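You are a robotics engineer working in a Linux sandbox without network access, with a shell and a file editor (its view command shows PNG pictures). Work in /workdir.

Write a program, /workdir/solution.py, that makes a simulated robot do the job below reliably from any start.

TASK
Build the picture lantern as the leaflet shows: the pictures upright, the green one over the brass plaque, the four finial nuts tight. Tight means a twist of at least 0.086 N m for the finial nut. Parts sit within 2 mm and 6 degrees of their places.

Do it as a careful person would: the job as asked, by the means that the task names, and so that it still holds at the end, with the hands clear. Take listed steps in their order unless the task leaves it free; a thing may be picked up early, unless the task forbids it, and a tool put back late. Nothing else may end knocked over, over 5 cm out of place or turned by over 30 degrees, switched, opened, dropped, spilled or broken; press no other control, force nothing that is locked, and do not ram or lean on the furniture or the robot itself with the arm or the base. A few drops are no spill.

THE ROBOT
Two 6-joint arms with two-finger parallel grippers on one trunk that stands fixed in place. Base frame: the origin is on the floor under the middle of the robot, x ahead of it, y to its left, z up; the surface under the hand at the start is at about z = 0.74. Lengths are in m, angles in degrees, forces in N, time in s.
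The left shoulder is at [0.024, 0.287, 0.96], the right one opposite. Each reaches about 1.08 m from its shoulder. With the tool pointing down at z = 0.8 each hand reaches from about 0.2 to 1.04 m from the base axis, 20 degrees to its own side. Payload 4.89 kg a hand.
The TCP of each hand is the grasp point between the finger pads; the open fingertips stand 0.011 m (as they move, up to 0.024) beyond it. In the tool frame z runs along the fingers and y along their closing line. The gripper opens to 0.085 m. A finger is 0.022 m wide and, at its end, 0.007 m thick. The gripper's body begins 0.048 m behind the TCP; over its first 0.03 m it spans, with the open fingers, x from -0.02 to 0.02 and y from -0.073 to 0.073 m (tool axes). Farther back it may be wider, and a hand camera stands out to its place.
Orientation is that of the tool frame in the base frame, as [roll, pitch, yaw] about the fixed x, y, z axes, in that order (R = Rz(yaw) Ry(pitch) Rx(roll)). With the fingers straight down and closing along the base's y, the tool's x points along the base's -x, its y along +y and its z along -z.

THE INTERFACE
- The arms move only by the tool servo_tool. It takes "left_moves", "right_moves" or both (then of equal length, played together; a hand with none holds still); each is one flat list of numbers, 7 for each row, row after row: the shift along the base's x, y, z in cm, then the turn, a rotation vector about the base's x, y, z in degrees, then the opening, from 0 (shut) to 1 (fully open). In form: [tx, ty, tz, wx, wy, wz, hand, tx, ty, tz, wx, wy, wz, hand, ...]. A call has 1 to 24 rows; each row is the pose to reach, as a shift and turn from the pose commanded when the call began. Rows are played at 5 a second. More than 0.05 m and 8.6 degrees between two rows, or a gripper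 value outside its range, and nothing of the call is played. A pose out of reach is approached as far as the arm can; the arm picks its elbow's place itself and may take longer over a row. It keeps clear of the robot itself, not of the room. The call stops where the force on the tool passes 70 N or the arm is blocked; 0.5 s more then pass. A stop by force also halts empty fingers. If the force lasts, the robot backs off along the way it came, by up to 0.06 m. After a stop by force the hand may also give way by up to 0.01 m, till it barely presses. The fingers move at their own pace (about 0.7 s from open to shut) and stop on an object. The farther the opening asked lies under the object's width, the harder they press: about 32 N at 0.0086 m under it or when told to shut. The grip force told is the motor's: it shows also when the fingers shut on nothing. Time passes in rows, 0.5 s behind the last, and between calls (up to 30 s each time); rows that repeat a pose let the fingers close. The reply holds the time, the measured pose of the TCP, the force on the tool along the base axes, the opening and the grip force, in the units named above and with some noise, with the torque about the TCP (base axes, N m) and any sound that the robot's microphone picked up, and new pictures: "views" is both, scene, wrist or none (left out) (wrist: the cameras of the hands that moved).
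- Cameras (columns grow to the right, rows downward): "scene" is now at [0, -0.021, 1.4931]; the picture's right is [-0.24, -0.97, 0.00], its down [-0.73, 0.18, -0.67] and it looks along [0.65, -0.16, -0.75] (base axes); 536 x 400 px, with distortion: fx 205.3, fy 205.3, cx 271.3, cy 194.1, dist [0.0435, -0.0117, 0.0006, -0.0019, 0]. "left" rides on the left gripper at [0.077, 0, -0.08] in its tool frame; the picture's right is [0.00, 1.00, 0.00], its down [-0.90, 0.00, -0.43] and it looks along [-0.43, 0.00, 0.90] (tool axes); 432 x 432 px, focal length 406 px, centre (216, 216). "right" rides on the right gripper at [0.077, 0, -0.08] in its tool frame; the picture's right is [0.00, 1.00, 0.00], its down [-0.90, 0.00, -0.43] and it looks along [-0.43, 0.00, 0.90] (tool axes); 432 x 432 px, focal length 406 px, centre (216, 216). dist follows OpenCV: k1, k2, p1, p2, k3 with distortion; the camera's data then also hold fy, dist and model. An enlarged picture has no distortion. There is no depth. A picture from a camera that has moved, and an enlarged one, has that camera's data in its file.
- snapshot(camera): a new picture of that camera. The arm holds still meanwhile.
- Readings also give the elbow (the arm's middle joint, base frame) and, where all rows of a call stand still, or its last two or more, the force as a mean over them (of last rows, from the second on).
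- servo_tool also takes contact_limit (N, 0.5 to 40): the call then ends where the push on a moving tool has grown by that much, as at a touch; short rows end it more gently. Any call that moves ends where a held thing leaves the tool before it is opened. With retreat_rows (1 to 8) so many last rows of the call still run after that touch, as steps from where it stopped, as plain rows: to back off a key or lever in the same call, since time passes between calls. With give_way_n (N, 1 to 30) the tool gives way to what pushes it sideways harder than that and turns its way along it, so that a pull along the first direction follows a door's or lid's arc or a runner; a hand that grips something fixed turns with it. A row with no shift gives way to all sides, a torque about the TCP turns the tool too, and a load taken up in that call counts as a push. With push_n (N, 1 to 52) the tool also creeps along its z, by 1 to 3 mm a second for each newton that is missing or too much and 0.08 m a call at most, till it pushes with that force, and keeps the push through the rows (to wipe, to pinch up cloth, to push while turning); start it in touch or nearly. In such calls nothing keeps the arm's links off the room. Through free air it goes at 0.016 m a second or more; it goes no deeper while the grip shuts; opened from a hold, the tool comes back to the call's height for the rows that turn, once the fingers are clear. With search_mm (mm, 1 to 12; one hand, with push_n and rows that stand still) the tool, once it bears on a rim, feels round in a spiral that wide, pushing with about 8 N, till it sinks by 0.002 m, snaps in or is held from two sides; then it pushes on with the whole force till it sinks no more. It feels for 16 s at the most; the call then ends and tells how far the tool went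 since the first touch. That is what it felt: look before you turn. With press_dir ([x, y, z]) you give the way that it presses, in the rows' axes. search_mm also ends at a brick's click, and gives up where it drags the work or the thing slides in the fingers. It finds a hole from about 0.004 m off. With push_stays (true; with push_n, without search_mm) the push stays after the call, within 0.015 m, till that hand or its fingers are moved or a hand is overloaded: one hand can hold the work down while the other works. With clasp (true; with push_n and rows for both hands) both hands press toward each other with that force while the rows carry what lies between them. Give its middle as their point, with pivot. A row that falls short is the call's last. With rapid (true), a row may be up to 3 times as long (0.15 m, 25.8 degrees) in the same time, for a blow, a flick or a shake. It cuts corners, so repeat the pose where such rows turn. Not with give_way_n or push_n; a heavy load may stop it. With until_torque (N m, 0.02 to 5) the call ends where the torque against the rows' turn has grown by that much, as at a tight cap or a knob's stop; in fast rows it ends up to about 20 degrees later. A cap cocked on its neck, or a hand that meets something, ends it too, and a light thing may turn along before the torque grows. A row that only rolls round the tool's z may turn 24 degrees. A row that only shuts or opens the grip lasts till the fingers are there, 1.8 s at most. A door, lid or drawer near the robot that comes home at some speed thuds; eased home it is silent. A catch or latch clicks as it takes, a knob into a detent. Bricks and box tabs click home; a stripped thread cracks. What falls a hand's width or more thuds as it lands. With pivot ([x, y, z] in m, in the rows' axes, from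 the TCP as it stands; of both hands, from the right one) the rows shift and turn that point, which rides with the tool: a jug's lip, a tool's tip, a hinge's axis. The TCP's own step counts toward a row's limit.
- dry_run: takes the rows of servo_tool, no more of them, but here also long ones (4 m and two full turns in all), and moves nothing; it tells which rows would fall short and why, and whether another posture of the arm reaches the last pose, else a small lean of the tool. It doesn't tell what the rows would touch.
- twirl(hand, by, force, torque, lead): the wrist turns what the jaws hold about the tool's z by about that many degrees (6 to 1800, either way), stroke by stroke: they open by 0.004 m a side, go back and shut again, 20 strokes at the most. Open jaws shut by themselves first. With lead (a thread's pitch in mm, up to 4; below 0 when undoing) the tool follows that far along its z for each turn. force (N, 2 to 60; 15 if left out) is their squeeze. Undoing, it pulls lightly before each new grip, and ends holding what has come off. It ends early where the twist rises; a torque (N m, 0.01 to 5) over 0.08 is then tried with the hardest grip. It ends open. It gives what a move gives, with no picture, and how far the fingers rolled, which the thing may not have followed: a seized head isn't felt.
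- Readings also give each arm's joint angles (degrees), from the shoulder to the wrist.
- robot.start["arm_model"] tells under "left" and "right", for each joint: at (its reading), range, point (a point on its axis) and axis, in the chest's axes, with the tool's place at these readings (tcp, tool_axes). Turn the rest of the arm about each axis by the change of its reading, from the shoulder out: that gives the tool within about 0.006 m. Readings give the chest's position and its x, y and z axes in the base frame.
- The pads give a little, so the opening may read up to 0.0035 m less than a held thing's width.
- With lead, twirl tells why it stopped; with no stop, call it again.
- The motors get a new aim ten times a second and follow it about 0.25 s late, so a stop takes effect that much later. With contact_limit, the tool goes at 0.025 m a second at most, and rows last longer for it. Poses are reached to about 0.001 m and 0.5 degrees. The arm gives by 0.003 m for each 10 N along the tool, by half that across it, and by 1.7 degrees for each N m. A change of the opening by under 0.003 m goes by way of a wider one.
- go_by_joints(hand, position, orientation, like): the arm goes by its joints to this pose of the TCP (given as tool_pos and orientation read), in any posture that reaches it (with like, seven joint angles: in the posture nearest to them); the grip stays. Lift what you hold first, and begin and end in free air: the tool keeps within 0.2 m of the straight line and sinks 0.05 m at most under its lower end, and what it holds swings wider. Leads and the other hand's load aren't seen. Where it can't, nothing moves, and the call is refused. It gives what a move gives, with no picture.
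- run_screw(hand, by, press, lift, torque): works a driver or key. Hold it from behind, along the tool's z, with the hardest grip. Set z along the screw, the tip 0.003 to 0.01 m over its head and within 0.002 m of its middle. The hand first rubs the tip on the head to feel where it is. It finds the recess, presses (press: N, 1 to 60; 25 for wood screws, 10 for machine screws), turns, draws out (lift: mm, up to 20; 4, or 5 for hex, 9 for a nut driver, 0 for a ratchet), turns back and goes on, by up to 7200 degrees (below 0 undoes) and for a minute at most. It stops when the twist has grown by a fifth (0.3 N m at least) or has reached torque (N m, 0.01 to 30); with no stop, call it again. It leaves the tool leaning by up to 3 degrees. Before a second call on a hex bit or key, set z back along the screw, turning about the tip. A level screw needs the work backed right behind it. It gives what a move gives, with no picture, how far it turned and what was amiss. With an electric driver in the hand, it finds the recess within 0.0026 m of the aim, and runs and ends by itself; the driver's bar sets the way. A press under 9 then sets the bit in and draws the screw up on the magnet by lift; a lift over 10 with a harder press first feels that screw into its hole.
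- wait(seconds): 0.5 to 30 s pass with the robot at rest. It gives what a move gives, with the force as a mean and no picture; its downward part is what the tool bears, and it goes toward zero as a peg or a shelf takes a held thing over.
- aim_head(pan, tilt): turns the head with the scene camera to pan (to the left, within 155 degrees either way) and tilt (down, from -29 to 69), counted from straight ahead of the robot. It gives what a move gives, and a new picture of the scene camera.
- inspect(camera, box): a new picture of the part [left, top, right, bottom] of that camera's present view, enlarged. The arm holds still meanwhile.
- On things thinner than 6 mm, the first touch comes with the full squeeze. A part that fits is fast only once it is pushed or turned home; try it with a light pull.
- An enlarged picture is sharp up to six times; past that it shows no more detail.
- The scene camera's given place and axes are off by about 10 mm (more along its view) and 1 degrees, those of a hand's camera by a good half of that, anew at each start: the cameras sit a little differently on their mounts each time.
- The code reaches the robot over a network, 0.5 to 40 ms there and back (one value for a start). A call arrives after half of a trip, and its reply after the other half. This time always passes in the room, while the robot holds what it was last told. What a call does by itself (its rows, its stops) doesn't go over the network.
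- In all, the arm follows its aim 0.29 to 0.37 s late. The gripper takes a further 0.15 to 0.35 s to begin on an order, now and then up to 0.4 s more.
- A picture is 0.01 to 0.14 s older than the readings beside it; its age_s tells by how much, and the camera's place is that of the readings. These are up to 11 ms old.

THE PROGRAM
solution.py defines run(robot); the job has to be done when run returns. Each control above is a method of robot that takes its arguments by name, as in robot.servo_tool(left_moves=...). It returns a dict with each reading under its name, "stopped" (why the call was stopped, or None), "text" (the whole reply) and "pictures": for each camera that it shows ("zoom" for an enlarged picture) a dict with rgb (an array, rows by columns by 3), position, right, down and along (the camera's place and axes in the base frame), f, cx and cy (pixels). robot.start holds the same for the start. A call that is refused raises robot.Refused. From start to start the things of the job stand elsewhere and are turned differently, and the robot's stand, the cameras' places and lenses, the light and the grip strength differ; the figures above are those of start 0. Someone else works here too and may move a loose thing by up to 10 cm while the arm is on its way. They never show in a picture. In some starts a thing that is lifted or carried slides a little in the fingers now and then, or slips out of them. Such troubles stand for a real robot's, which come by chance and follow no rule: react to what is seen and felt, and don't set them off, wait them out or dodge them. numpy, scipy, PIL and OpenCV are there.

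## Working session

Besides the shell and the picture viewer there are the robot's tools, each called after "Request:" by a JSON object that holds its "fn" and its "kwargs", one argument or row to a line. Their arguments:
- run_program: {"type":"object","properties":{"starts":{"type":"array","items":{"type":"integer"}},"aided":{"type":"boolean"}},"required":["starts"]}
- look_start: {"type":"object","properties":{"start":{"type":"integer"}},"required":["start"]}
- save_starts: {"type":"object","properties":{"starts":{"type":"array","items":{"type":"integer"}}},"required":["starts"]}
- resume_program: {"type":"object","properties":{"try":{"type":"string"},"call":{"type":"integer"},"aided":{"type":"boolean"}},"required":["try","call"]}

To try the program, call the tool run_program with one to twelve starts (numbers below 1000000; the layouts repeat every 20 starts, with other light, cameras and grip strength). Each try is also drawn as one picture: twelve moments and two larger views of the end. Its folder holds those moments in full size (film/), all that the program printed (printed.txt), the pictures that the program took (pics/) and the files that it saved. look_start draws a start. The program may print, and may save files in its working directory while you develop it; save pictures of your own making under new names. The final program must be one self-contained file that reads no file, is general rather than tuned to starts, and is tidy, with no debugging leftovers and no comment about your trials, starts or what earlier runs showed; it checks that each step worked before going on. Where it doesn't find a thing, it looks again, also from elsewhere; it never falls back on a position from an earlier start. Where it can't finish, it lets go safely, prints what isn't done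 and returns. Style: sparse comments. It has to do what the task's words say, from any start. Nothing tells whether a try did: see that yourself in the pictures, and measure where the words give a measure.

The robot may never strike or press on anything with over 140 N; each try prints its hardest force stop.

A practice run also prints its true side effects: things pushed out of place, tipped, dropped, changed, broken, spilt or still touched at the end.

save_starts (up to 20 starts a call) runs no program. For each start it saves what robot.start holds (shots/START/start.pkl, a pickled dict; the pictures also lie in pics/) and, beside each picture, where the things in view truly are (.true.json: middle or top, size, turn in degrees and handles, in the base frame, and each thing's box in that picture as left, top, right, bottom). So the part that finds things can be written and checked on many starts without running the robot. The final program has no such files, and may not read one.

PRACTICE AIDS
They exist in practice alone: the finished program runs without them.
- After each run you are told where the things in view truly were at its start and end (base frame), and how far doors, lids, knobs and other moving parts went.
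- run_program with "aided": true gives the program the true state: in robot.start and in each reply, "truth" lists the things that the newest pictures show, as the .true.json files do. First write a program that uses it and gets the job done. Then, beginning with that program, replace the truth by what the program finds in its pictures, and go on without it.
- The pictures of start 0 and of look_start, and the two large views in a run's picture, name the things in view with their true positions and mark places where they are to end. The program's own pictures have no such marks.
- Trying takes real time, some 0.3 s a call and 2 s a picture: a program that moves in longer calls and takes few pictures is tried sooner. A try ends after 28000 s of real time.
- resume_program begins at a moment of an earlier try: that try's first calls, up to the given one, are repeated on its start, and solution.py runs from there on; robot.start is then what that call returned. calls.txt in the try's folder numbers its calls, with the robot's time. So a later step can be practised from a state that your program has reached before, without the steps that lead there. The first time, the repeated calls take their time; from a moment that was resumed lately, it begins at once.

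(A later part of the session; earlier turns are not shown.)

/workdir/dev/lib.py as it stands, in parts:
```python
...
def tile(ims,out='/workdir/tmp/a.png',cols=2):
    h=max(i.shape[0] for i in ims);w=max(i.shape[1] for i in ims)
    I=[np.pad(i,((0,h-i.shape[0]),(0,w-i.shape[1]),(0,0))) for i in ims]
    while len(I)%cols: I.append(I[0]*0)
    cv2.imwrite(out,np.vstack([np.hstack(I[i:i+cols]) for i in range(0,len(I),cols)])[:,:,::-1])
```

View /workdir/tmp/a.png

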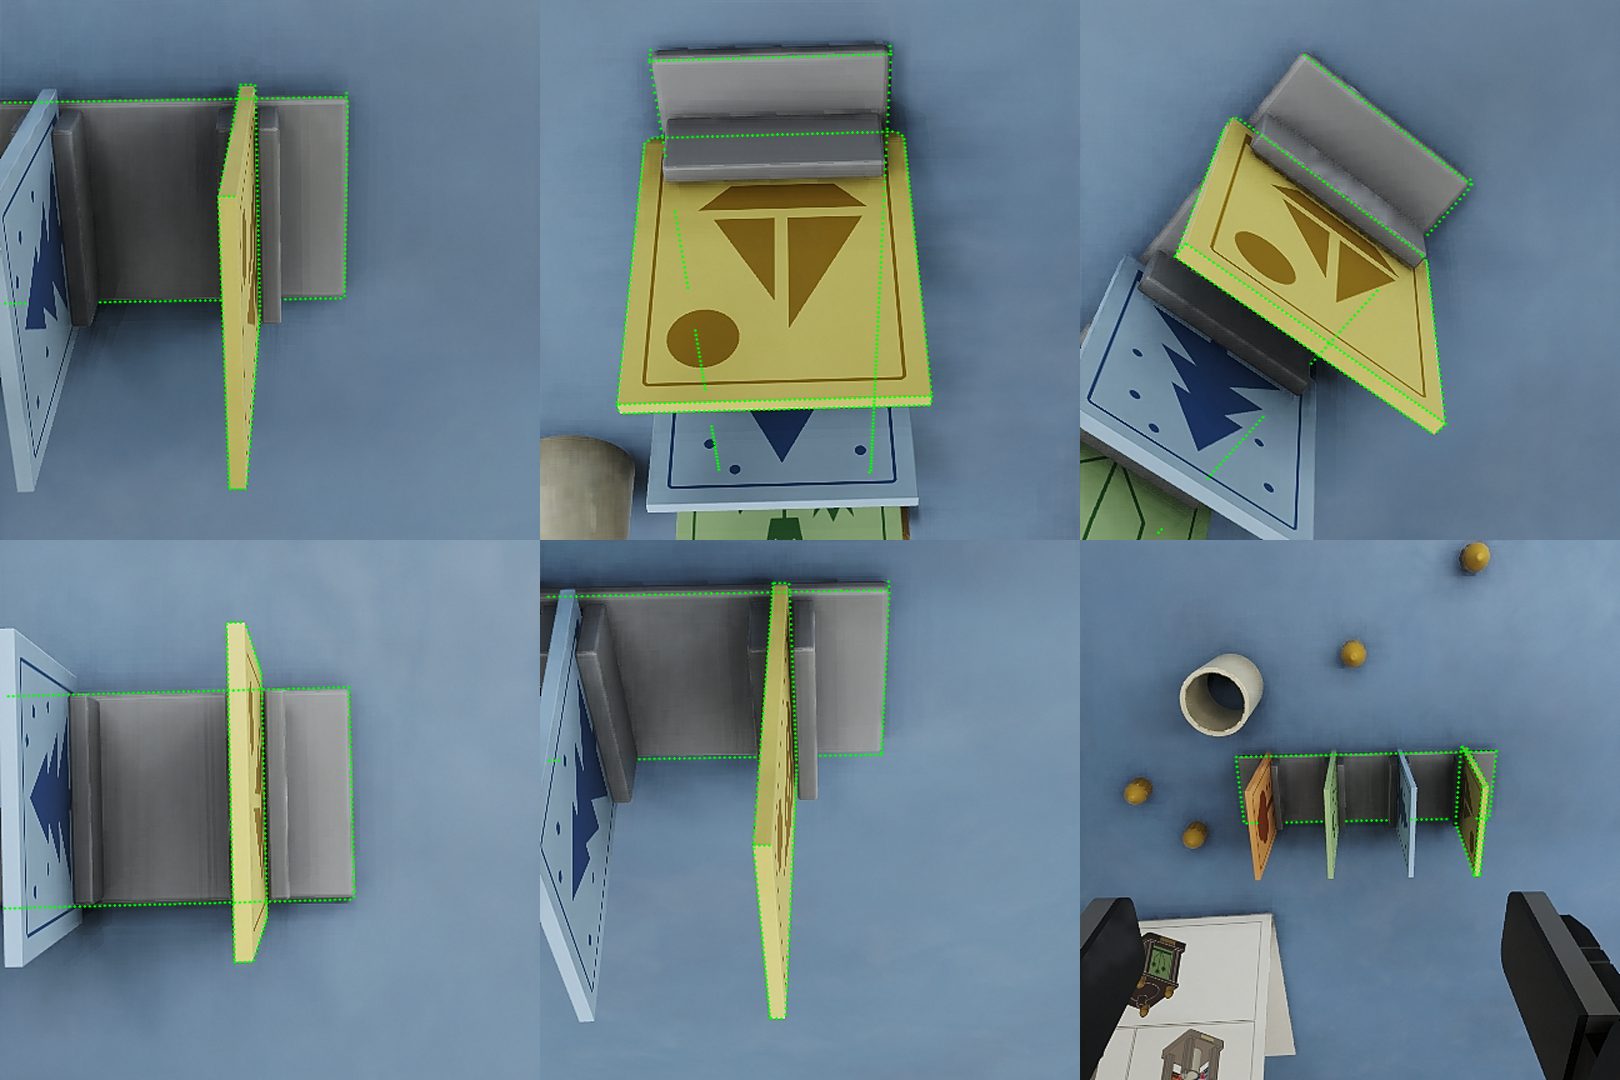

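```bash
cd /workdir; ls; ls dev runs; cat dev/p1_geom.py
```

```text
dev
pics
runs
shots
solution.py
start0
tmp
dev:
lib.py
meas.py
measure1.py
measure2.py
measure3.py
measure4.py
measure5.py
mlib.py
p1_geom.py
p2_view.py
sheet.py
t1.py

runs:
002_start1
003_start0
004_start0
005_start9
006_start9
007_start9
"""Builds the picture lantern with two arms, guided by edge models fitted to the hand cameras' pictures."""
from collections import namedtuple
from functools import cached_property

import cv2
import numpy as np
from scipy.spatial.transform import Rotation

MM = 1e-3
UP = np.array([0.0, 0.0, 1.0])


# ---------------------------------------------------------------- poses (4 x 4 matrices)

def pose(position=(0, 0, 0), rotation=None):
    T = np.eye(4)
    T[:3, 3] = position
    if rotation is not None:
        T[:3, :3] = rotation
    return T


def shift(x=0.0, y=0.0, z=0.0):
    return pose((x, y, z))


def turn(axis, degrees):
    return pose(rotation=Rotation.from_euler(axis, degrees, degrees=True).as_matrix())


def twist(six):
    return pose(six[:3], Rotation.from_rotvec(six[3:]).as_matrix())


def untwist(T):
    return np.r_[T[:3, 3], Rotation.from_matrix(T[:3, :3]).as_rotvec()]


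def inv(T):
    return pose(-T[:3, :3].T @ T[:3, 3], T[:3, :3].T)


def apply(T, points):
    return np.asarray(points, float) @ T[:3, :3].T + T[:3, 3]


def unit(v):
    v = np.asarray(v, float)
    return v / np.maximum(np.linalg.norm(v, axis=-1, keepdims=True), 1e-12)


def wrap(degrees, period=360.0):
    return (degrees + period / 2) % period - period / 2


def yaw_of(T):
    return np.degrees(np.arctan2(T[1, 0], T[0, 0]))


def tilt_of(T):
    return np.degrees(np.arccos(np.clip(T[2, 2], -1, 1)))


def standing(position, yaw=0.0):
    return pose(position) @ turn('z', yaw)


def gap(A, B):
    """Distance (m) and angle (degrees) between two poses."""
    d = untwist(inv(A) @ B)
    return np.linalg.norm(d[:3]), np.degrees(np.linalg.norm(d[3:]))


# ---------------------------------------------------------------- shapes of the parts (built in mm)

class Shape:
    """Edges with the normals of their two faces, and convex solids that hide what lies behind them."""

    def __init__(self):
        self.edges = np.zeros((0, 13))
        self.solids = []

    def lines(self, a, b, normal1, normal2, crease):
        columns = [np.broadcast_to(c, np.shape(a)) for c in (a * MM, b * MM, normal1, normal2)]
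        self.edges = np.vstack([self.edges, np.column_stack(columns + [np.full(len(a), crease)])])
        return self

    def rim(self, outline, z):
        loop = np.c_[outline, np.full(len(outline), z)]
        return self.lines(loop, np.roll(loop, -1, 0), UP, UP, True)

    def loft(self, rings, creases=(), foot=True, solid=True):
        """A skin over rings of (outline, z), from the bottom up."""
        loops = [np.c_[outline, np.full(len(outline), z)] for outline, z in rings]
        faces = [-UP] + [unit(np.cross(np.roll(a, -1, 0) - a, b - a)) for a, b in zip(loops, loops[1:])] + [UP]
        for k, loop in enumerate(loops):
            if k or foot:
                self.lines(loop, np.roll(loop, -1, 0), faces[k], faces[k + 1], k in creases)
            if k:
                self.lines(loops[k - 1], loop, np.roll(faces[k], 1, 0), faces[k], False)
        if solid:
            for (low, z0), (high, z1) in zip(rings, rings[1:]):
                every = max(1, len(low) // 12) if len(low) > 20 else 1
                if z1 > z0:
                    self.solid(low[::every], z0, z1, high[::every])
        return self

    def solid(self, low, z0, z1, high=None):
        high = np.c_[low if high is None else high, np.full(len(low), z1)] * MM
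        low = np.c_[low, np.full(len(low), z0)] * MM
        normals = unit(np.cross(np.roll(low, -1, 0) - low, high - low))
        planes = np.vstack([np.c_[normals, np.sum(normals * low, 1)], [0, 0, 1, z1 * MM], [0, 0, -1, -z0 * MM]])
        self.solids.append((planes, np.vstack([low, high])))
        return self

    def prism(self, outline, z0, z1, foot=True):
        return self.loft([(outline, z0), (outline, z1)], creases=(1,), foot=foot)

    def lathe(self, profile, at=(0, 0), sides=36, **options):
        return self.loft([(circle(radius, at, sides), z) for radius, z in profile], **options)

    def add(self, other, T):
        R = T[:3, :3]
        a, b, n1, n2, crease = np.split(other.edges, [3, 6, 9, 12], 1)
        self.edges = np.vstack([self.edges, np.c_[apply(T, a), apply(T, b), n1 @ R.T, n2 @ R.T, crease]])
        for planes, corners in other.solids:
            normals = planes[:, :3] @ R.T
            self.solids.append((np.c_[normals, planes[:, 3] + normals @ T[:3, 3]], apply(T, corners)))
        return self

    @property
    def corners(self):
        return np.vstack([corners for _, corners in self.solids])

    def distance(self, points):
        """How far outside the solids each point lies, at the least."""
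        return np.min([np.max(points @ planes[:, :3].T - planes[:, 3], 1) for planes, _ in self.solids], 0)


QUADRANTS = np.array([[1, 1], [-1, 1], [-1, -1], [1, -1]])


def circle(radius, at=(0, 0), sides=32):
    angles = np.arange(sides) * 2 * np.pi / sides
    return np.c_[np.cos(angles), np.sin(angles)] * radius + at


def oblong(length, width, at=(0, 0), rounding=0.0):
    corners = QUADRANTS * [length / 2 - rounding, width / 2 - rounding] + at
    if not rounding:
        return corners
    arcs = np.radians(90 * np.arange(4)[:, None] + np.linspace(0, 90, 4))
    return (corners[:, None] + rounding * np.stack([np.cos(arcs), np.sin(arcs)], -1)).reshape(-1, 2)


RODS = QUADRANTS * 40.0
DECK, WELL_FLOOR, POCKET_FLOOR, EAVES, ROOF_TOP, ROD_TOP = 20.0, 16.0, 15.0, 103.0, 108.6, 119.0
POST_LENGTH, PANEL_WIDTH, PANEL_HEIGHT, PANEL_THICKNESS = 88.0, 69.0, 83.0, 3.8


def base_shape():
    shape = Shape().prism(oblong(112, 112, rounding=6), 0, DECK, foot=False).rim(circle(19.35), DECK)
    for rod in RODS:
        shape.rim(oblong(18.6, 18.6, rod), DECK)
        shape.lathe([(2.3, POCKET_FLOOR), (2.3, 108), (2.5, 108), (2.5, ROD_TOP - 0.9), (1.6, ROD_TOP)], rod, 12)
    return shape


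def post_shape():
    def section(half):
        side = np.array([[half, -half], [half, -2.3], [5, -2.3], [5, 2.3], [half, 2.3]])
        return np.vstack([side @ np.linalg.matrix_power([[0, 1], [-1, 0]], k) for k in range(4)])

    rings = [(section(8.2), 0), (section(8.95), 1.5), (section(8.95), POST_LENGTH - 1.5), (section(8.2), POST_LENGTH)]
    shape = Shape().loft(rings, creases=(3,), solid=False).rim(circle(2.95, sides=16), POST_LENGTH)
    shape.solid(oblong(10, 10), 0, POST_LENGTH)
    for k, quadrant in enumerate(QUADRANTS):
        shape.solid(oblong(6.65, 6.65, quadrant * 5.625), 1, POST_LENGTH - 1)
        lips = np.array([[8.95, -2.3, 2], [8.95, 2.3, 2]])
        shape.add(Shape().lines(lips, lips + (POST_LENGTH - 4) * UP, (1, 0, 0), (1, 0, 0), True), turn('z', 90 * k))
    return shape


def panel_shape():
    half, cut = PANEL_WIDTH / 2, 2.0
    face = np.array([[half - cut, 0], [half, cut], [half, PANEL_HEIGHT], [-half, PANEL_HEIGHT], [-half, cut], [cut - half, 0]])
    sheet = Shape().loft([(face, -PANEL_THICKNESS / 2), (face, PANEL_THICKNESS / 2)], creases=(0, 1))
    sheet.edges[-len(face):, 12] = True
    return Shape().add(sheet, turn('x', 90))


def roof_shape():
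    thickness = ROOF_TOP - EAVES
    shape = Shape().prism(oblong(108, 108, rounding=6), 0, thickness, foot=False).rim(circle(32.5), thickness)
    for rod in RODS:
        shape.rim(circle(2.95, rod, 16), thickness)
    shape.solid(circle(32, sides=12), thickness, 14, circle(10, sides=12))
    return shape.lathe([(9, 14), (9, 36.3), (5.7, 40)], sides=24, creases=(2,), foot=False)


def rack_shape():
    shape = Shape().prism(oblong(60, 210), 0, 5, foot=False)
    for slot in RACK_SLOTS:
        shape.solid(oblong(54, 17, (0, slot)), 5, 24)
    return shape


RACK_SLOTS = (np.arange(4) - 1.5) * 52.5
BOARD_PEGS = (np.arange(4) - 1.5) * 45.0
SHAPES = {
    'base': base_shape(),
    'light': Shape().lathe([(17.9, 0), (18.9, 1), (18.9, 15), (17, 17.2)], creases=(3,))
                    .lathe([(2.9, 17.2), (5, 24), (0.9, 36.2)], sides=12),
    'tube': Shape().lathe([(23, 0), (23, 60)], creases=(1,)).rim(circle(19.6), 60),
    'post': post_shape(),
    'panel': panel_shape(),
    'roof': roof_shape(),
    'nut': Shape().lathe([(8.85, 0), (8.9, 13.9), (7.55, 19), (3.15, 23.7), (2, 25)], sides=24),
    'rack': rack_shape(),
    'board': Shape().prism(oblong(50, 180), 0, 8, foot=False),
}
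```

```bash
cd /workdir; cat dev/p2_view.py; cat dev/lib.py; cat dev/mlib.py
```

```text
# ---------------------------------------------------------------- pictures and edge fitting

class View:
    """One picture; mount is the correction to the place that its camera reports."""

    def __init__(self, picture, mount=None):
        self.rgb = np.asarray(picture['rgb'], np.float32)
        self.smooth = cv2.GaussianBlur(self.rgb, (0, 0), 0.7)
        self.size = np.array(self.rgb.shape[1::-1])
        self.f = picture['f']
        self.centre = np.array([picture['cx'], picture['cy']]) - 0.5
        axes = np.column_stack([picture['right'], picture['down'], picture['along']])
        self.reported = pose(picture['position'], Rotation.from_matrix(axes).as_matrix())
        self.mount = np.eye(4) if mount is None else mount
        self.blind = None
        self.tool = None

    @property
    def camera(self):
        return self.reported @ self.mount

    def project(self, points):
        local = apply(inv(self.camera), points)
        return self.centre + self.f * local[..., :2] / np.maximum(local[..., 2:], 1e-3)

    def at_height(self, pixels, z):
        flat = (np.asarray(pixels, float) - self.centre) / self.f
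        ray = np.concatenate([flat, np.ones_like(flat[..., :1])], -1) @ self.camera[:3, :3].T
        eye = self.camera[:3, 3]
        return eye + ray * (z - eye[2]) / np.minimum(ray[..., 2:], -1e-3)

    def shows(self, pixels, margin=3):
        inside = np.all((pixels >= margin) & (pixels <= self.size - 1 - margin), -1)
        if self.blind is not None:
            column, row = np.clip(pixels, 0, self.size - 1).astype(int).T
            inside &= self.blind[row, column].T == 0
        return inside

    def sample(self, pixels, image=None):
        image = self.smooth if image is None else image
        flat = np.asarray(pixels, np.float32).reshape(-1, 2)
        padded = np.resize(flat, (len(flat) // 256 + 1, 256, 2))
        values = cv2.remap(image, padded, None, cv2.INTER_LINEAR, borderMode=cv2.BORDER_REPLICATE)
        return values.reshape((-1,) + image.shape[2:])[:len(flat)].reshape(np.shape(pixels)[:-1] + image.shape[2:])

    def footprint(self, shape, T, grow=0):
        """A mask of the pixels that the shape covers."""
        mask = np.zeros(self.rgb.shape[:2], np.uint8)
        for _, corners in shape.solids:
            pixels = np.clip(self.project(apply(T, corners)), -8000, 8000)
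            cv2.fillConvexPoly(mask, cv2.convexHull(np.round(pixels).astype(np.int32)), 1)
        kernel = np.ones((2 * abs(grow) + 1,) * 2, np.uint8)
        return cv2.dilate(mask, kernel) if grow >= 0 else cv2.erode(mask, kernel)

    def motion(self, points, frame):
        """How the points' pixels move with a small shift and turn in that frame: points x 2 x 6."""
        x, y, z = apply(inv(self.camera), points).T
        slope = np.array([[z, 0 * z, -x], [0 * z, z, -y]]).transpose(2, 0, 1) * (self.f / z ** 2)[:, None, None]
        slope = slope @ self.camera[:3, :3].T @ frame[:3, :3]
        return np.concatenate([slope, np.cross(apply(inv(frame), points)[:, None], slope)], 2)

    @cached_property
    def edge_maps(self):
        """Edge strength across each of eight directions, for three degrees of tolerance."""
        dx, dy = (cv2.Sobel(self.smooth, cv2.CV_32F, a, 1 - a, ksize=1) for a in (1, 0))
        xx, xy, yy = (np.sum(a * b, 2) for a, b in ((dx, dx), (dx, dy), (dy, dy)))
        strength = np.minimum(np.sqrt(xx + yy) / (self.smooth.mean(2) + 60) / 0.2, 1)
        direction = np.arctan2(2 * xy, xx - yy) / 2
        sharp = [(strength * np.cos(direction - k * np.pi / 8) ** 6).astype(np.float32) for k in range(8)]
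        maps = []
        for radius in (4, 2, 0):
            disc = cv2.getStructuringElement(cv2.MORPH_ELLIPSE, (2 * radius + 1,) * 2)
            layers = [cv2.GaussianBlur(cv2.dilate(layer, disc), (0, 0), 0.5 + radius / 2) for layer in sharp]
            maps.append(np.pad(layers, ((0, 0), (1, 1), (1, 1)), constant_values=0.15))
        return maps


def hidden(points, eye, shape, grow):
    """Which points the shape's solids, grown by that much, hide from the eye; all in the shape's frame."""
    covered = np.zeros(len(points), bool)
    for planes, _ in shape.solids:
        start = points @ planes[:, :3].T - planes[:, 3] - grow
        rate = planes[:, :3] @ eye - planes[:, 3] - grow - start
        cross = -start / np.where(np.abs(rate) < 1e-12, 1e-12, rate)
        covered |= np.max(np.where(rate < 0, cross, 0), 1) < np.min(np.where(rate >= 0, cross, 1), 1)
    return covered


def in_sight(view, points, others, grow=0.7 * MM):
    seen = view.shows(view.project(points))
    for other, place in others:
        back = inv(place)
        seen[seen] = ~hidden(apply(back, points[seen]), apply(back, view.camera[:3, 3]), other, grow)
    return seen


def visible_edges(view, shape, T, others=(), spacing=4.0):
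    """Points on the edges that the view shows, their pixels and the edges' normals there."""
    eye = apply(inv(T), view.camera[:3, 3])
    a, b, n1, n2, crease = np.split(shape.edges, [3, 6, 9, 12], 1)
    toward = unit(eye - (a + b) / 2)
    c1, c2 = np.sum(n1 * toward, 1), np.sum(n2 * toward, 1)
    keep = (c1 * c2 < 0) | ((crease[:, 0] > 0) & (np.minimum(c1, c2) > 0.12))
    a, b = a[keep], b[keep]
    lengths = np.minimum(np.linalg.norm(view.project(apply(T, b)) - view.project(apply(T, a)), axis=1), 600)
    ends = np.cumsum(lengths)
    marks = np.arange(spacing / 2, lengths.sum() - 1e-6, spacing)
    index = np.searchsorted(ends, marks)
    along = (b - a)[index]
    local = b[index] - along * ((ends[index] - marks) / lengths[index])[:, None]
    points = apply(T, local)
    pixels = view.project(points)
    tangents = unit(view.project(apply(T, local + 1e-4 * unit(along))) - pixels)
    seen = ~hidden(local, eye, shape, -0.15 * MM) & in_sight(view, points, others)
    return points[seen], pixels[seen], (tangents @ [[0, 1], [-1, 0]])[seen]


def find_edges(view, pixels, normals, reach):
    """Offsets to the likeliest edge along each normal, with weights (0 where there is none)."""
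    steps = np.arange(-reach - 2, reach + 3)
    tangents = normals @ [[0, 1], [-1, 0]]
    line = pixels[:, None] + steps[None, :, None] * normals[:, None]
    profile = sum(view.sample(line + side * tangents[:, None]) for side in (-1.5, 0, 1.5)) / 3
    change = np.linalg.norm(profile[:, 2:] - profile[:, :-2], axis=2)
    left, middle, right, steps = change[:, :-2], change[:, 1:-1], change[:, 2:], steps[2:-2]
    strength = middle / (profile[:, 2:-2].mean(2) + 60)
    peaks = (middle >= left) & (middle > right) & (strength > 0.035)
    merit = np.where(peaks, np.minimum(strength, 0.35) * np.exp(-0.5 * (steps / (0.7 * reach)) ** 2), 0)
    pick = np.arange(len(pixels)), np.argmax(merit, 1)
    left, middle, right = left[pick], middle[pick], right[pick]
    offset = steps[pick[1]] + 0.5 * (right - left) / np.maximum(2 * middle - left - right, 1e-6)
    found = merit[pick] > 0
    return np.where(found, offset, 0), np.where(found, np.minimum(strength[pick] / 0.15, 1), 0)


Fit = namedtuple('Fit', 'T score count')


def freedom(x=0.0, y=0.0, z=0.0, about_x=0.0, about_y=0.0, about_z=0.0):
    """How far a pose may be off, given in mm and degrees."""
    return np.maximum(np.r_[np.multiply([x, y, z], MM), np.radians([about_x, about_y, about_z])], 1e-6)


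def refine(views, shape, T, free, others=(), frame=None, reaches=(3, 2, 2), start=None, calibrate=False):
    """The pose near T whose edges lie on the pictured ones; with calibrate, the views' mount is fitted too."""
    frame = T if frame is None else frame
    x = np.zeros(6) if start is None else start.copy()
    stiffness = 1 / np.r_[free, freedom(*[20] * 3, *[2] * 3) if calibrate else freedom() / 100] ** 2
    score, offset = 0.0, []
    for reach in reaches:
        moved = frame @ twist(x)
        rows = []
        for view in views:
            points, pixels, normals = visible_edges(view, shape, moved @ inv(frame) @ T, others)
            if len(points):
                slopes = np.concatenate([view.motion(points, moved), -view.motion(points, view.camera)], 2)
                rows.append(np.c_[np.einsum('pi,pij->pj', normals, slopes), np.transpose(find_edges(view, pixels, normals, reach))])
        if not rows:
            return Fit(T, 0.0, 0)
        rows = np.vstack(rows)
        J, offset, trust = rows[:, :12], rows[:, 12], rows[:, 13]
        step = np.zeros(12)
        for _ in range(6):
            weight = trust / (1 + ((offset - J @ step) / (0.25 * reach)) ** 2)
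            pull = J.T @ (weight * offset) - stiffness * np.r_[x, np.zeros(6)]
            step = np.linalg.solve(J.T @ (J * weight[:, None]) + np.diag(stiffness), pull)
        x = untwist(twist(x) @ twist(step[:6]))
        if calibrate:
            for view in views:
                view.mount = view.mount @ twist(step[6:])
        score = np.mean(trust * np.exp(-0.5 * ((offset - J @ step) / 0.8) ** 2))
    return Fit(frame @ twist(x) @ inv(frame) @ T, score, len(offset))


def search(views, shape, T, free, others=(), frame=None, tries=4):
    """Like refine, but first tries poses all over the range that free allows."""
    frame = T if frame is None else frame
    random = np.random.default_rng(0)
    samples = []
    for view in views:
        points, pixels, normals = visible_edges(view, shape, T, others)
        every = slice(None, None, len(points) * len(views) // 260 + 1)
        layer = np.round(np.arctan2(normals[:, 1], normals[:, 0]) * 8 / np.pi).astype(int) % 8
        if len(points):
            samples.append((view, pixels[every], view.motion(points[every], frame), layer[every]))
    if not samples:
        return Fit(T, 0.0, 0)

    def merit(xs, level):
        total = 0
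        for view, pixels, slopes, layer in samples:
            at = (xs @ slopes.reshape(-1, 6).T).reshape(len(xs), -1, 2) + pixels + 1.5
            at = np.clip(at, 0, view.size + 1).astype(np.int32)
            total = total + view.edge_maps[level][layer, at[..., 1], at[..., 0]].sum(1)
        return total

    slopes = np.concatenate([sample[2] for sample in samples]).reshape(-1, 6)
    metric = np.linalg.cholesky(2 * slopes.T @ slopes / len(slopes) + np.diag(1 / free ** 2))
    xs = random.uniform(-1, 1, (5000, 6)) * free
    for level, scatter, keep in ((0, 4, 60), (0, 2.5, 50), (1, 1.5, 40), (1, 1, 30), (2, 0.6, 20), (2, 0, tries)):
        xs = xs[np.argsort(-merit(xs, level))[:1200]]
        spots, best = xs @ metric, []
        while len(xs) and len(best) < keep:
            best.append(xs[0])
            apart = np.linalg.norm(spots - spots[0], axis=1) > max(scatter, 1.5)
            xs, spots = xs[apart], spots[apart]
        best = np.array(best)
        jitter = scatter * 0.6 * random.normal(size=(len(best) * 40, 6)) @ np.linalg.inv(metric)
        xs = np.vstack([best, np.clip(np.repeat(best, 40, 0) + jitter, -1.1 * free, 1.1 * free)])
    return max((refine(views, shape, T, free, others, frame, start=x) for x in best), key=lambda fit: fit.score)
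import glob,pickle,sys,time
for _f in sorted(glob.glob('/workdir/dev/p[0-9]_*.py')): exec(compile(open(_f).read(),_f,'exec'))
np.set_printoptions(precision=3,suppress=True,linewidth=170)
def overlay(view,items,scale=2,reach=0,others=()):
    im=cv2.resize(view.rgb.astype(np.uint8),None,fx=scale,fy=scale,interpolation=cv2.INTER_CUBIC)
    for sh,T in items:
        P,px,n=visible_edges(view,sh,T,others)
        for p in px: cv2.circle(im,tuple(np.round(((p+0.5)*scale-0.5)*16).astype(int)),12,(0,255,0),-1,cv2.LINE_AA,4)
    return im
def tile(ims,out='/workdir/tmp/a.png',cols=2):
    h=max(i.shape[0] for i in ims);w=max(i.shape[1] for i in ims)
    I=[np.pad(i,((0,h-i.shape[0]),(0,w-i.shape[1]),(0,0))) for i in ims]
    while len(I)%cols: I.append(I[0]*0)
    cv2.imwrite(out,np.vstack([np.hstack(I[i:i+cols]) for i in range(0,len(I),cols)])[:,:,::-1])
import numpy as np, pickle
from scipy.spatial.transform import Rotation as Rot
CAMP=np.array([0.077,0,-0.08]); CAMA=np.array([-0.43,0,0.903])
def down(yaw,tilt=0,roll=0):
    return Rot.from_euler('z',yaw,degrees=True).as_matrix()@Rot.from_euler('yx',[tilt,roll],degrees=True).as_matrix()@np.diag([-1.,1,-1])
class B:
    def __init__(s,robot):
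        s.r=robot; s.last=robot.start; s.op={'left':1,'right':1}; s.log=[]
    def pose(s,h):
        return np.array(s.last[h+'_tool_pos']),Rot.from_euler('xyz',s.last[h+'_orientation'],degrees=True).as_matrix()
    def call(s,name,**k):
        r=getattr(s.r,name)(**k)
        if 'left_tool_pos' in r: s.last=r
        if r.get('stopped'): print('STOP',name,r['stopped'])
        return r
    def move(s,h,p,R=None,op=None,step=0.04,hold=2,**k):
        p0,R0=s.pose(h)
        if R is None: R=R0
        if op is not None: s.op[h]=op
        d=np.array(p)-p0; w=Rot.from_matrix(R@R0.T).as_rotvec(degrees=True)
        n=int(max(np.linalg.norm(d)/step,np.linalg.norm(w)/8,0))+1
        if n+hold>24:
            s.move(h,p0+d/2,Rot.from_rotvec(w/2,degrees=True).as_matrix()@R0,step=step,hold=0)
            return s.move(h,p,R,step=step,hold=hold,**k)
        rows=[]
        for i in list(range(1,n+1))+[n]*hold: rows+=list(d*100*i/n)+list(w*i/n)+[s.op[h]]
        return s.call('servo_tool',**{h+'_moves':[float(x) for x in rows]},**k)
    def look(s,h,P,d,yaw,tilt=0,size=0.1,tag='',roll=0,full=False):
        R=down(yaw,tilt,roll); p=np.array(P)-R@(CAMP+CAMA*d)
        r=s.move(h,p,R,hold=3,views='wrist' if full else 'none')
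        print(tag,'target',p.round(4),'got',s.pose(h)[0],s.last[h+'_orientation'])
        if full: s.log.append((tag+'_full',h,r['pictures'][h],s.pose(h)))
        return s.zoom(h,d,size,tag)
    def zoom(s,h,d,size,tag):
        w=min(215,max(36,406*size/d/2))
        r=s.r.inspect(camera=h,box=[216-w,216-w,216+w,216+w])
        s.log.append((tag,h,r['pictures']['zoom'],s.pose(h)))
        return r
    def save(s,name): pickle.dump(s.log,open(name,'wb'))
```

View /workdir/start0/pics/000_scene.png

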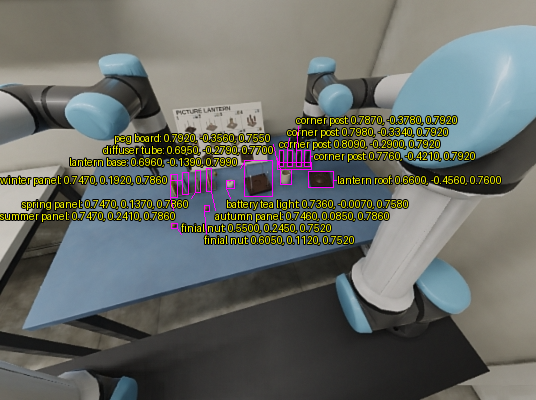

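```bash
cd /workdir; head -60 tmp/layouts.txt; cat dev/t1.py; cat solution.py
```

```text
== 0 [0.5399, 0.1506, 1.0396] [0.6054, -0.3319, 0.9898] [-13.7, 48.3]
    lantern base [0.696, -0.139, 0.799] [0.112, 0.114, 0.119] 6.0 0 [0.74, 0.859]
    battery tea light [0.736, -0.007, 0.758] [0.038, 0.038, 0.036] 159.0 0 [0.74, 0.776]
    diffuser tube [0.695, -0.279, 0.77] [0.046, 0.046, 0.06] -143.0 0 [0.74, 0.8]
    corner post [0.809, -0.29, 0.792] [0.018, 0.018, 0.088] -104.0 0 [0.748, 0.836]
    corner post [0.798, -0.334, 0.792] [0.018, 0.018, 0.088] -104.0 0 [0.748, 0.836]
    corner post [0.787, -0.378, 0.792] [0.018, 0.018, 0.088] -104.0 0 [0.748, 0.836]
    corner post [0.776, -0.421, 0.792] [0.018, 0.018, 0.088] -104.0 0 [0.748, 0.836]
    spring panel [0.747, 0.137, 0.786] [0.069, 0.004, 0.083] 0.0 2 [0.745, 0.828]
    summer panel [0.747, 0.241, 0.786] [0.069, 0.004, 0.083] 0.0 2 [0.745, 0.828]
    autumn panel [0.746, 0.085, 0.786] [0.069, 0.004, 0.083] 0.0 2 [0.745, 0.828]
    winter panel [0.747, 0.192, 0.786] [0.069, 0.004, 0.083] 0.0 2 [0.745, 0.828]
    lantern roof [0.66, -0.456, 0.76] [0.108, 0.108, 0.04] 75.0 0 [0.74, 0.78]
    finial nut [0.823, 0.057, 0.752] [0.018, 0.018, 0.025] 150.0 0 [0.74, 0.765]
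    finial nut [0.55, 0.245, 0.752] [0.018, 0.018, 0.025] 144.0 0 [0.74, 0.765]
    finial nut [0.605, 0.112, 0.752] [0.018, 0.018, 0.025] 136.0 0 [0.74, 0.765]
    peg board [0.792, -0.356, 0.755] [0.18, 0.05, 0.03] -104.0 0 [0.74, 0.77]
== 1 [0.546, 0.1271, 1.0059] [0.6883, -0.3786, 1.0446] [-7.6, 50.7]
    lantern base [0.501, 0.025, 0.799] [0.112, 0.114, 0.119] 18.0 0 [0.74, 0.859]
    battery tea light [0.514, -0.212, 0.758] [0.038, 0.038, 0.036] -57.0 0 [0.74, 0.776]
    diffuser tube [0.667, -0.215, 0.77] [0.046, 0.046, 0.06] -124.0 0 [0.74, 0.8]
    corner post [0.727, -0.298, 0.792] [0.018, 0.018, 0.088] -80.0 0 [0.748, 0.836]
    corner post [0.735, -0.342, 0.792] [0.018, 0.018, 0.088] -80.0 0 [0.748, 0.836]
    corner post [0.743, -0.386, 0.792] [0.018, 0.018, 0.088] -80.0 0 [0.748, 0.836]
    corner post [0.751, -0.431, 0.792] [0.018, 0.018, 0.088] -80.0 0 [0.748, 0.836]
    spring panel [0.558, 0.204, 0.786] [0.069, 0.004, 0.083] 7.0 2 [0.745, 0.828]
    summer panel [0.545, 0.307, 0.786] [0.069, 0.004, 0.083] 7.0 2 [0.745, 0.828]
    autumn panel [0.565, 0.152, 0.786] [0.069, 0.004, 0.083] 7.0 2 [0.745, 0.828]
    winter panel [0.551, 0.258, 0.786] [0.069, 0.004, 0.083] 7.0 2 [0.745, 0.828]
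    lantern roof [0.599, -0.396, 0.76] [0.108, 0.108, 0.04] -13.0 0 [0.74, 0.78]
    finial nut [0.393, -0.128, 0.752] [0.018, 0.018, 0.025] -69.0 0 [0.74, 0.765]
    finial nut [0.639, -0.047, 0.752] [0.018, 0.018, 0.025] 118.0 0 [0.74, 0.765]
    finial nut [0.52, -0.082, 0.752] [0.018, 0.018, 0.025] -171.0 0 [0.74, 0.765]
    finial nut [0.683, -0.084, 0.752] [0.018, 0.018, 0.025] -60.0 0 [0.74, 0.765]
== 2 [0.5211, 0.207, 1.0034] [0.517, -0.2161, 1.0492] [3.6, 48.1]
    lantern base [0.79, 0.007, 0.799] [0.112, 0.114, 0.119] -130.0 0 [0.74, 0.859]
    battery tea light [0.606, -0.236, 0.758] [0.038, 0.038, 0.036] -120.0 0 [0.74, 0.776]
    diffuser tube [0.511, -0.129, 0.77] [0.046, 0.046, 0.06] -135.0 0 [0.74, 0.8]
    corner post [0.817, -0.201, 0.792] [0.018, 0.018, 0.088] -89.0 0 [0.748, 0.836]
    corner post [0.817, -0.246, 0.792] [0.018, 0.018, 0.088] -89.0 0 [0.748, 0.836]
    corner post [0.817, -0.291, 0.792] [0.018, 0.018, 0.088] -89.0 0 [0.748, 0.836]
    corner post [0.818, -0.336, 0.792] [0.018, 0.018, 0.088] -89.0 0 [0.748, 0.836]
    spring panel [0.83, 0.284, 0.786] [0.069, 0.004, 0.083] 18.0 2 [0.745, 0.828]
    autumn panel [0.845, 0.235, 0.786] [0.069, 0.004, 0.083] 18.0 2 [0.745, 0.828]
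    winter panel [0.813, 0.336, 0.786] [0.069, 0.004, 0.083] 18.0 2 [0.745, 0.828]
    lantern roof [0.705, -0.194, 0.76] [0.108, 0.108, 0.04] -91.0 0 [0.74, 0.78]
    finial nut [0.514, -0.066, 0.752] [0.018, 0.018, 0.025] 15.0 0 [0.74, 0.765]
    finial nut [0.633, 0.191, 0.752] [0.018, 0.018, 0.025] -111.0 0 [0.74, 0.765]
    finial nut [0.665, 0.072, 0.752] [0.018, 0.018, 0.025] -154.0 0 [0.74, 0.765]
    finial nut [0.651, 0.26, 0.752] [0.018, 0.018, 0.025] 38.0 0 [0.74, 0.765]
    panel rack [0.821, 0.31, 0.752] [0.21, 0.06, 0.024] -72.0 0 [0.74, 0.764]
== 3 [0.6782, 0.2416, 0.9866] [0.5143, -0.2225, 1.0215] [0.8, 47.7]
    lantern base [0.69, -0.014, 0.799] [0.112, 0.114, 0.119] 88.0 0 [0.74, 0.859]
    battery tea light [0.536, -0.031, 0.758] [0.038, 0.038, 0.036] -147.0 0 [0.74, 0.776]
    diffuser tube [0.649, -0.371, 0.77] [0.046, 0.046, 0.06] -135.0 0 [0.74, 0.8]
    corner post [0.839, -0.255, 0.792] [0.018, 0.018, 0.088] -100.0 0 [0.748, 0.836]
    corner post [0.831, -0.299, 0.792] [0.018, 0.018, 0.088] -100.0 0 [0.748, 0.836]
    corner post [0.823, -0.344, 0.792] [0.018, 0.018, 0.088] -100.0 0 [0.748, 0.836]
    corner post [0.815, -0.388, 0.792] [0.018, 0.018, 0.088] -100.0 0 [0.748, 0.836]
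    spring panel [0.654, 0.158, 0.786] [0.069, 0.004, 0.083] -6.0 2 [0.745, 0.828]
import sys; sys.path.insert(0,'/workdir/dev')
from lib import *
L=pickle.load(open('/workdir/runs/005_start9/explore2.pkl','rb'))
CAM=pose((0.077,0,-0.08),Rotation.from_euler('xyz',[-25.5,0,90],degrees=True).as_matrix())
mount=pickle.load(open('/workdir/tmp/m9_left_tc.pkl','rb'))
def mk(i):
    v=View(L[i][2],mount); p,R=L[i][3]
    v.reported[:3,3]=p+(v.reported[:3,:3]@CAM[:3,:3].T)@CAM[:3,3]
    return v
views={i:mk(i) for i in range(9,34)}
T=standing([0.639,0.397,0.7447]); rack=(SHAPES['rack'],standing([0.640,0.32,0.7397],0.6))
ims=[]
for idx in [[25],[26],[27],[28],[29],[30],[25,26,27,28,29]]:
    t=time.time()
    f=search([views[i] for i in idx],SHAPES['panel'],T,freedom(5,5,0.3,3,0.2,3),[rack])
    print(idx,f.T[:3,3]*1000,Rotation.from_matrix(f.T[:3,:3]).as_euler('xyz',degrees=True),round(f.score,2),f.count,round(time.time()-t,2))
    if len(idx)==1: ims.append(overlay(views[idx[0]],[(SHAPES['panel'],f.T),(rack)],1.25))
tile(ims,cols=3)
for i in range(9,18):
    t=time.time()
    f=search([views[i]],SHAPES['base'],standing([0.56,0.01,0.7397],-17),freedom(20,20,0.3,.1,.1,5))
    print(i,f.T[:3,3]*1000,yaw_of(f.T).round(2),round(f.score,2),f.count,round(time.time()-t,2))
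import numpy as np, pickle
from scipy.spatial.transform import Rotation as Rot
CAMP=np.array([0.077,0,-0.08]); CAMA=np.array([-0.43,0,0.903])
def down(yaw,tilt=0,roll=0):
    return Rot.from_euler('z',yaw,degrees=True).as_matrix()@Rot.from_euler('yx',[tilt,roll],degrees=True).as_matrix()@np.diag([-1.,1,-1])
class B:
    def __init__(s,robot):
        s.r=robot; s.last=robot.start; s.op={'left':1,'right':1}; s.log=[]
    def pose(s,h):
        return np.array(s.last[h+'_tool_pos']),Rot.from_euler('xyz',s.last[h+'_orientation'],degrees=True).as_matrix()
    def call(s,name,**k):
        r=getattr(s.r,name)(**k)
        if 'left_tool_pos' in r: s.last=r
        if r.get('stopped'): print('STOP',name,r['stopped'])
        return r
    def move(s,h,p,R=None,op=None,step=0.04,hold=2,**k):
        p0,R0=s.pose(h)
        if R is None: R=R0
        if op is not None: s.op[h]=op
        d=np.array(p)-p0; w=Rot.from_matrix(R@R0.T).as_rotvec(degrees=True)
        n=int(max(np.linalg.norm(d)/step,np.linalg.norm(w)/8,0))+1
        if n+hold>24:
            s.move(h,p0+d/2,Rot.from_rotvec(w/2,degrees=True).as_matrix()@R0,step=step,hold=0)
            return s.move(h,p,R,step=step,hold=hold,**k)
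        rows=[]
        for i in list(range(1,n+1))+[n]*hold: rows+=list(d*100*i/n)+list(w*i/n)+[s.op[h]]
        return s.call('servo_tool',**{h+'_moves':[float(x) for x in rows]},**k)
    def look(s,h,P,d,yaw,tilt=0,size=0.1,tag='',roll=0,full=False):
        R=down(yaw,tilt,roll); p=np.array(P)-R@(CAMP+CAMA*d)
        r=s.move(h,p,R,hold=3,views='wrist' if full else 'none')
        print(tag,'target',p.round(4),'got',s.pose(h)[0],s.last[h+'_orientation'])
        if full: s.log.append((tag+'_full',h,r['pictures'][h],s.pose(h)))
        return s.zoom(h,d,size,tag)
    def zoom(s,h,d,size,tag):
        w=min(215,max(36,406*size/d/2))
        r=s.r.inspect(camera=h,box=[216-w,216-w,216+w,216+w])
        s.log.append((tag,h,r['pictures']['zoom'],s.pose(h)))
        return r
    def save(s,name): pickle.dump(s.log,open(name,'wb'))
def run(robot):
    np.set_printoptions(precision=1,suppress=True,floatmode='fixed')
    b=B(robot)
    h='right'
    b.move(h,[0.6,-0.2,1.02],hold=5)
    f=open('steps.txt','w')
    def seq(name,steps,n=1,hold=1,**k):
        print('##',name,file=f)
        cum=np.zeros(6); p0,R0=b.pose(h); t0=b.last['time_s']
        for d in steps:
            d=np.array(list(d)+[0]*(6-len(d)),float); cum+=d
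            rows=[]
            for i in list(range(1,n+1))+[n]*hold: rows+=list(d[:3]/10*i/n)+list(d[3:]*i/n)+[1]
            r=b.call('servo_tool',right_moves=[float(x) for x in rows],**k)
            p,R=b.pose(h)
            print(cum[:3],'got',(p-p0)*1000,round(r['time_s']-t0,1),file=f)
        print(r['text'].split('head pan')[1],file=f)
    seq('settle',[(0,0,.01),(0,0,-.01)]*4)
    seq('push1',[(0,0,0)]*8,hold=0,push_n=2)
    seq('up',[(0,0,40)],n=2)
    seq('settle',[(0,0,.01),(0,0,-.01)]*8)
    seq('push3',[(0,0,0)]*3,hold=2,push_n=3)
    seq('up',[(0,0,40)],n=2)
    seq('many tiny',[(0,0,.1),(0,0,-.1)]*4,n=8)
    seq('z2',[(0,0,-2)]*12,hold=0)
    seq('pushdir',[(0,0,0)]*3,hold=0,push_n=2,press_dir=[0.1,0,1])
    seq('giveway',[(0,0,-3)]*6,hold=0,give_way_n=2)
    f.close()
```

```bash
cd /workdir; cat > tmp/v.py <<'E'
exec(open('/workdir/dev/lib.py').read())
L=pickle.load(open('runs/005_start9/explore2.pkl','rb'))
print([(i,l[0]) for i,l in enumerate(L)])
tile([np.array(L[i][2]['rgb'],np.uint8) for i in (0,3,18,21,25,27,30,31,32)],cols=3)
E
python3 tmp/v.py
```

```text
[(0, 'base'), (1, 'base'), (2, 'base'), (3, 'base'), (4, 'base'), (5, 'base'), (6, 'base'), (7, 'base'), (8, 'base'), (9, 'base'), (10, 'base'), (11, 'base'), (12, 'base'), (13, 'base'), (14, 'base'), (15, 'base'), (16, 'base'), (17, 'base'), (18, 'light'), (19, 'light'), (20, 'light'), (21, 'nut'), (22, 'nut'), (23, 'nut'), (24, 'nut'), (25, 'panel'), (26, 'panel'), (27, 'panel'), (28, 'panel'), (29, 'panel'), (30, 'fingers1'), (31, 'fingers0.5'), (32, 'fingers0.25'), (33, 'fingers0')]
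```

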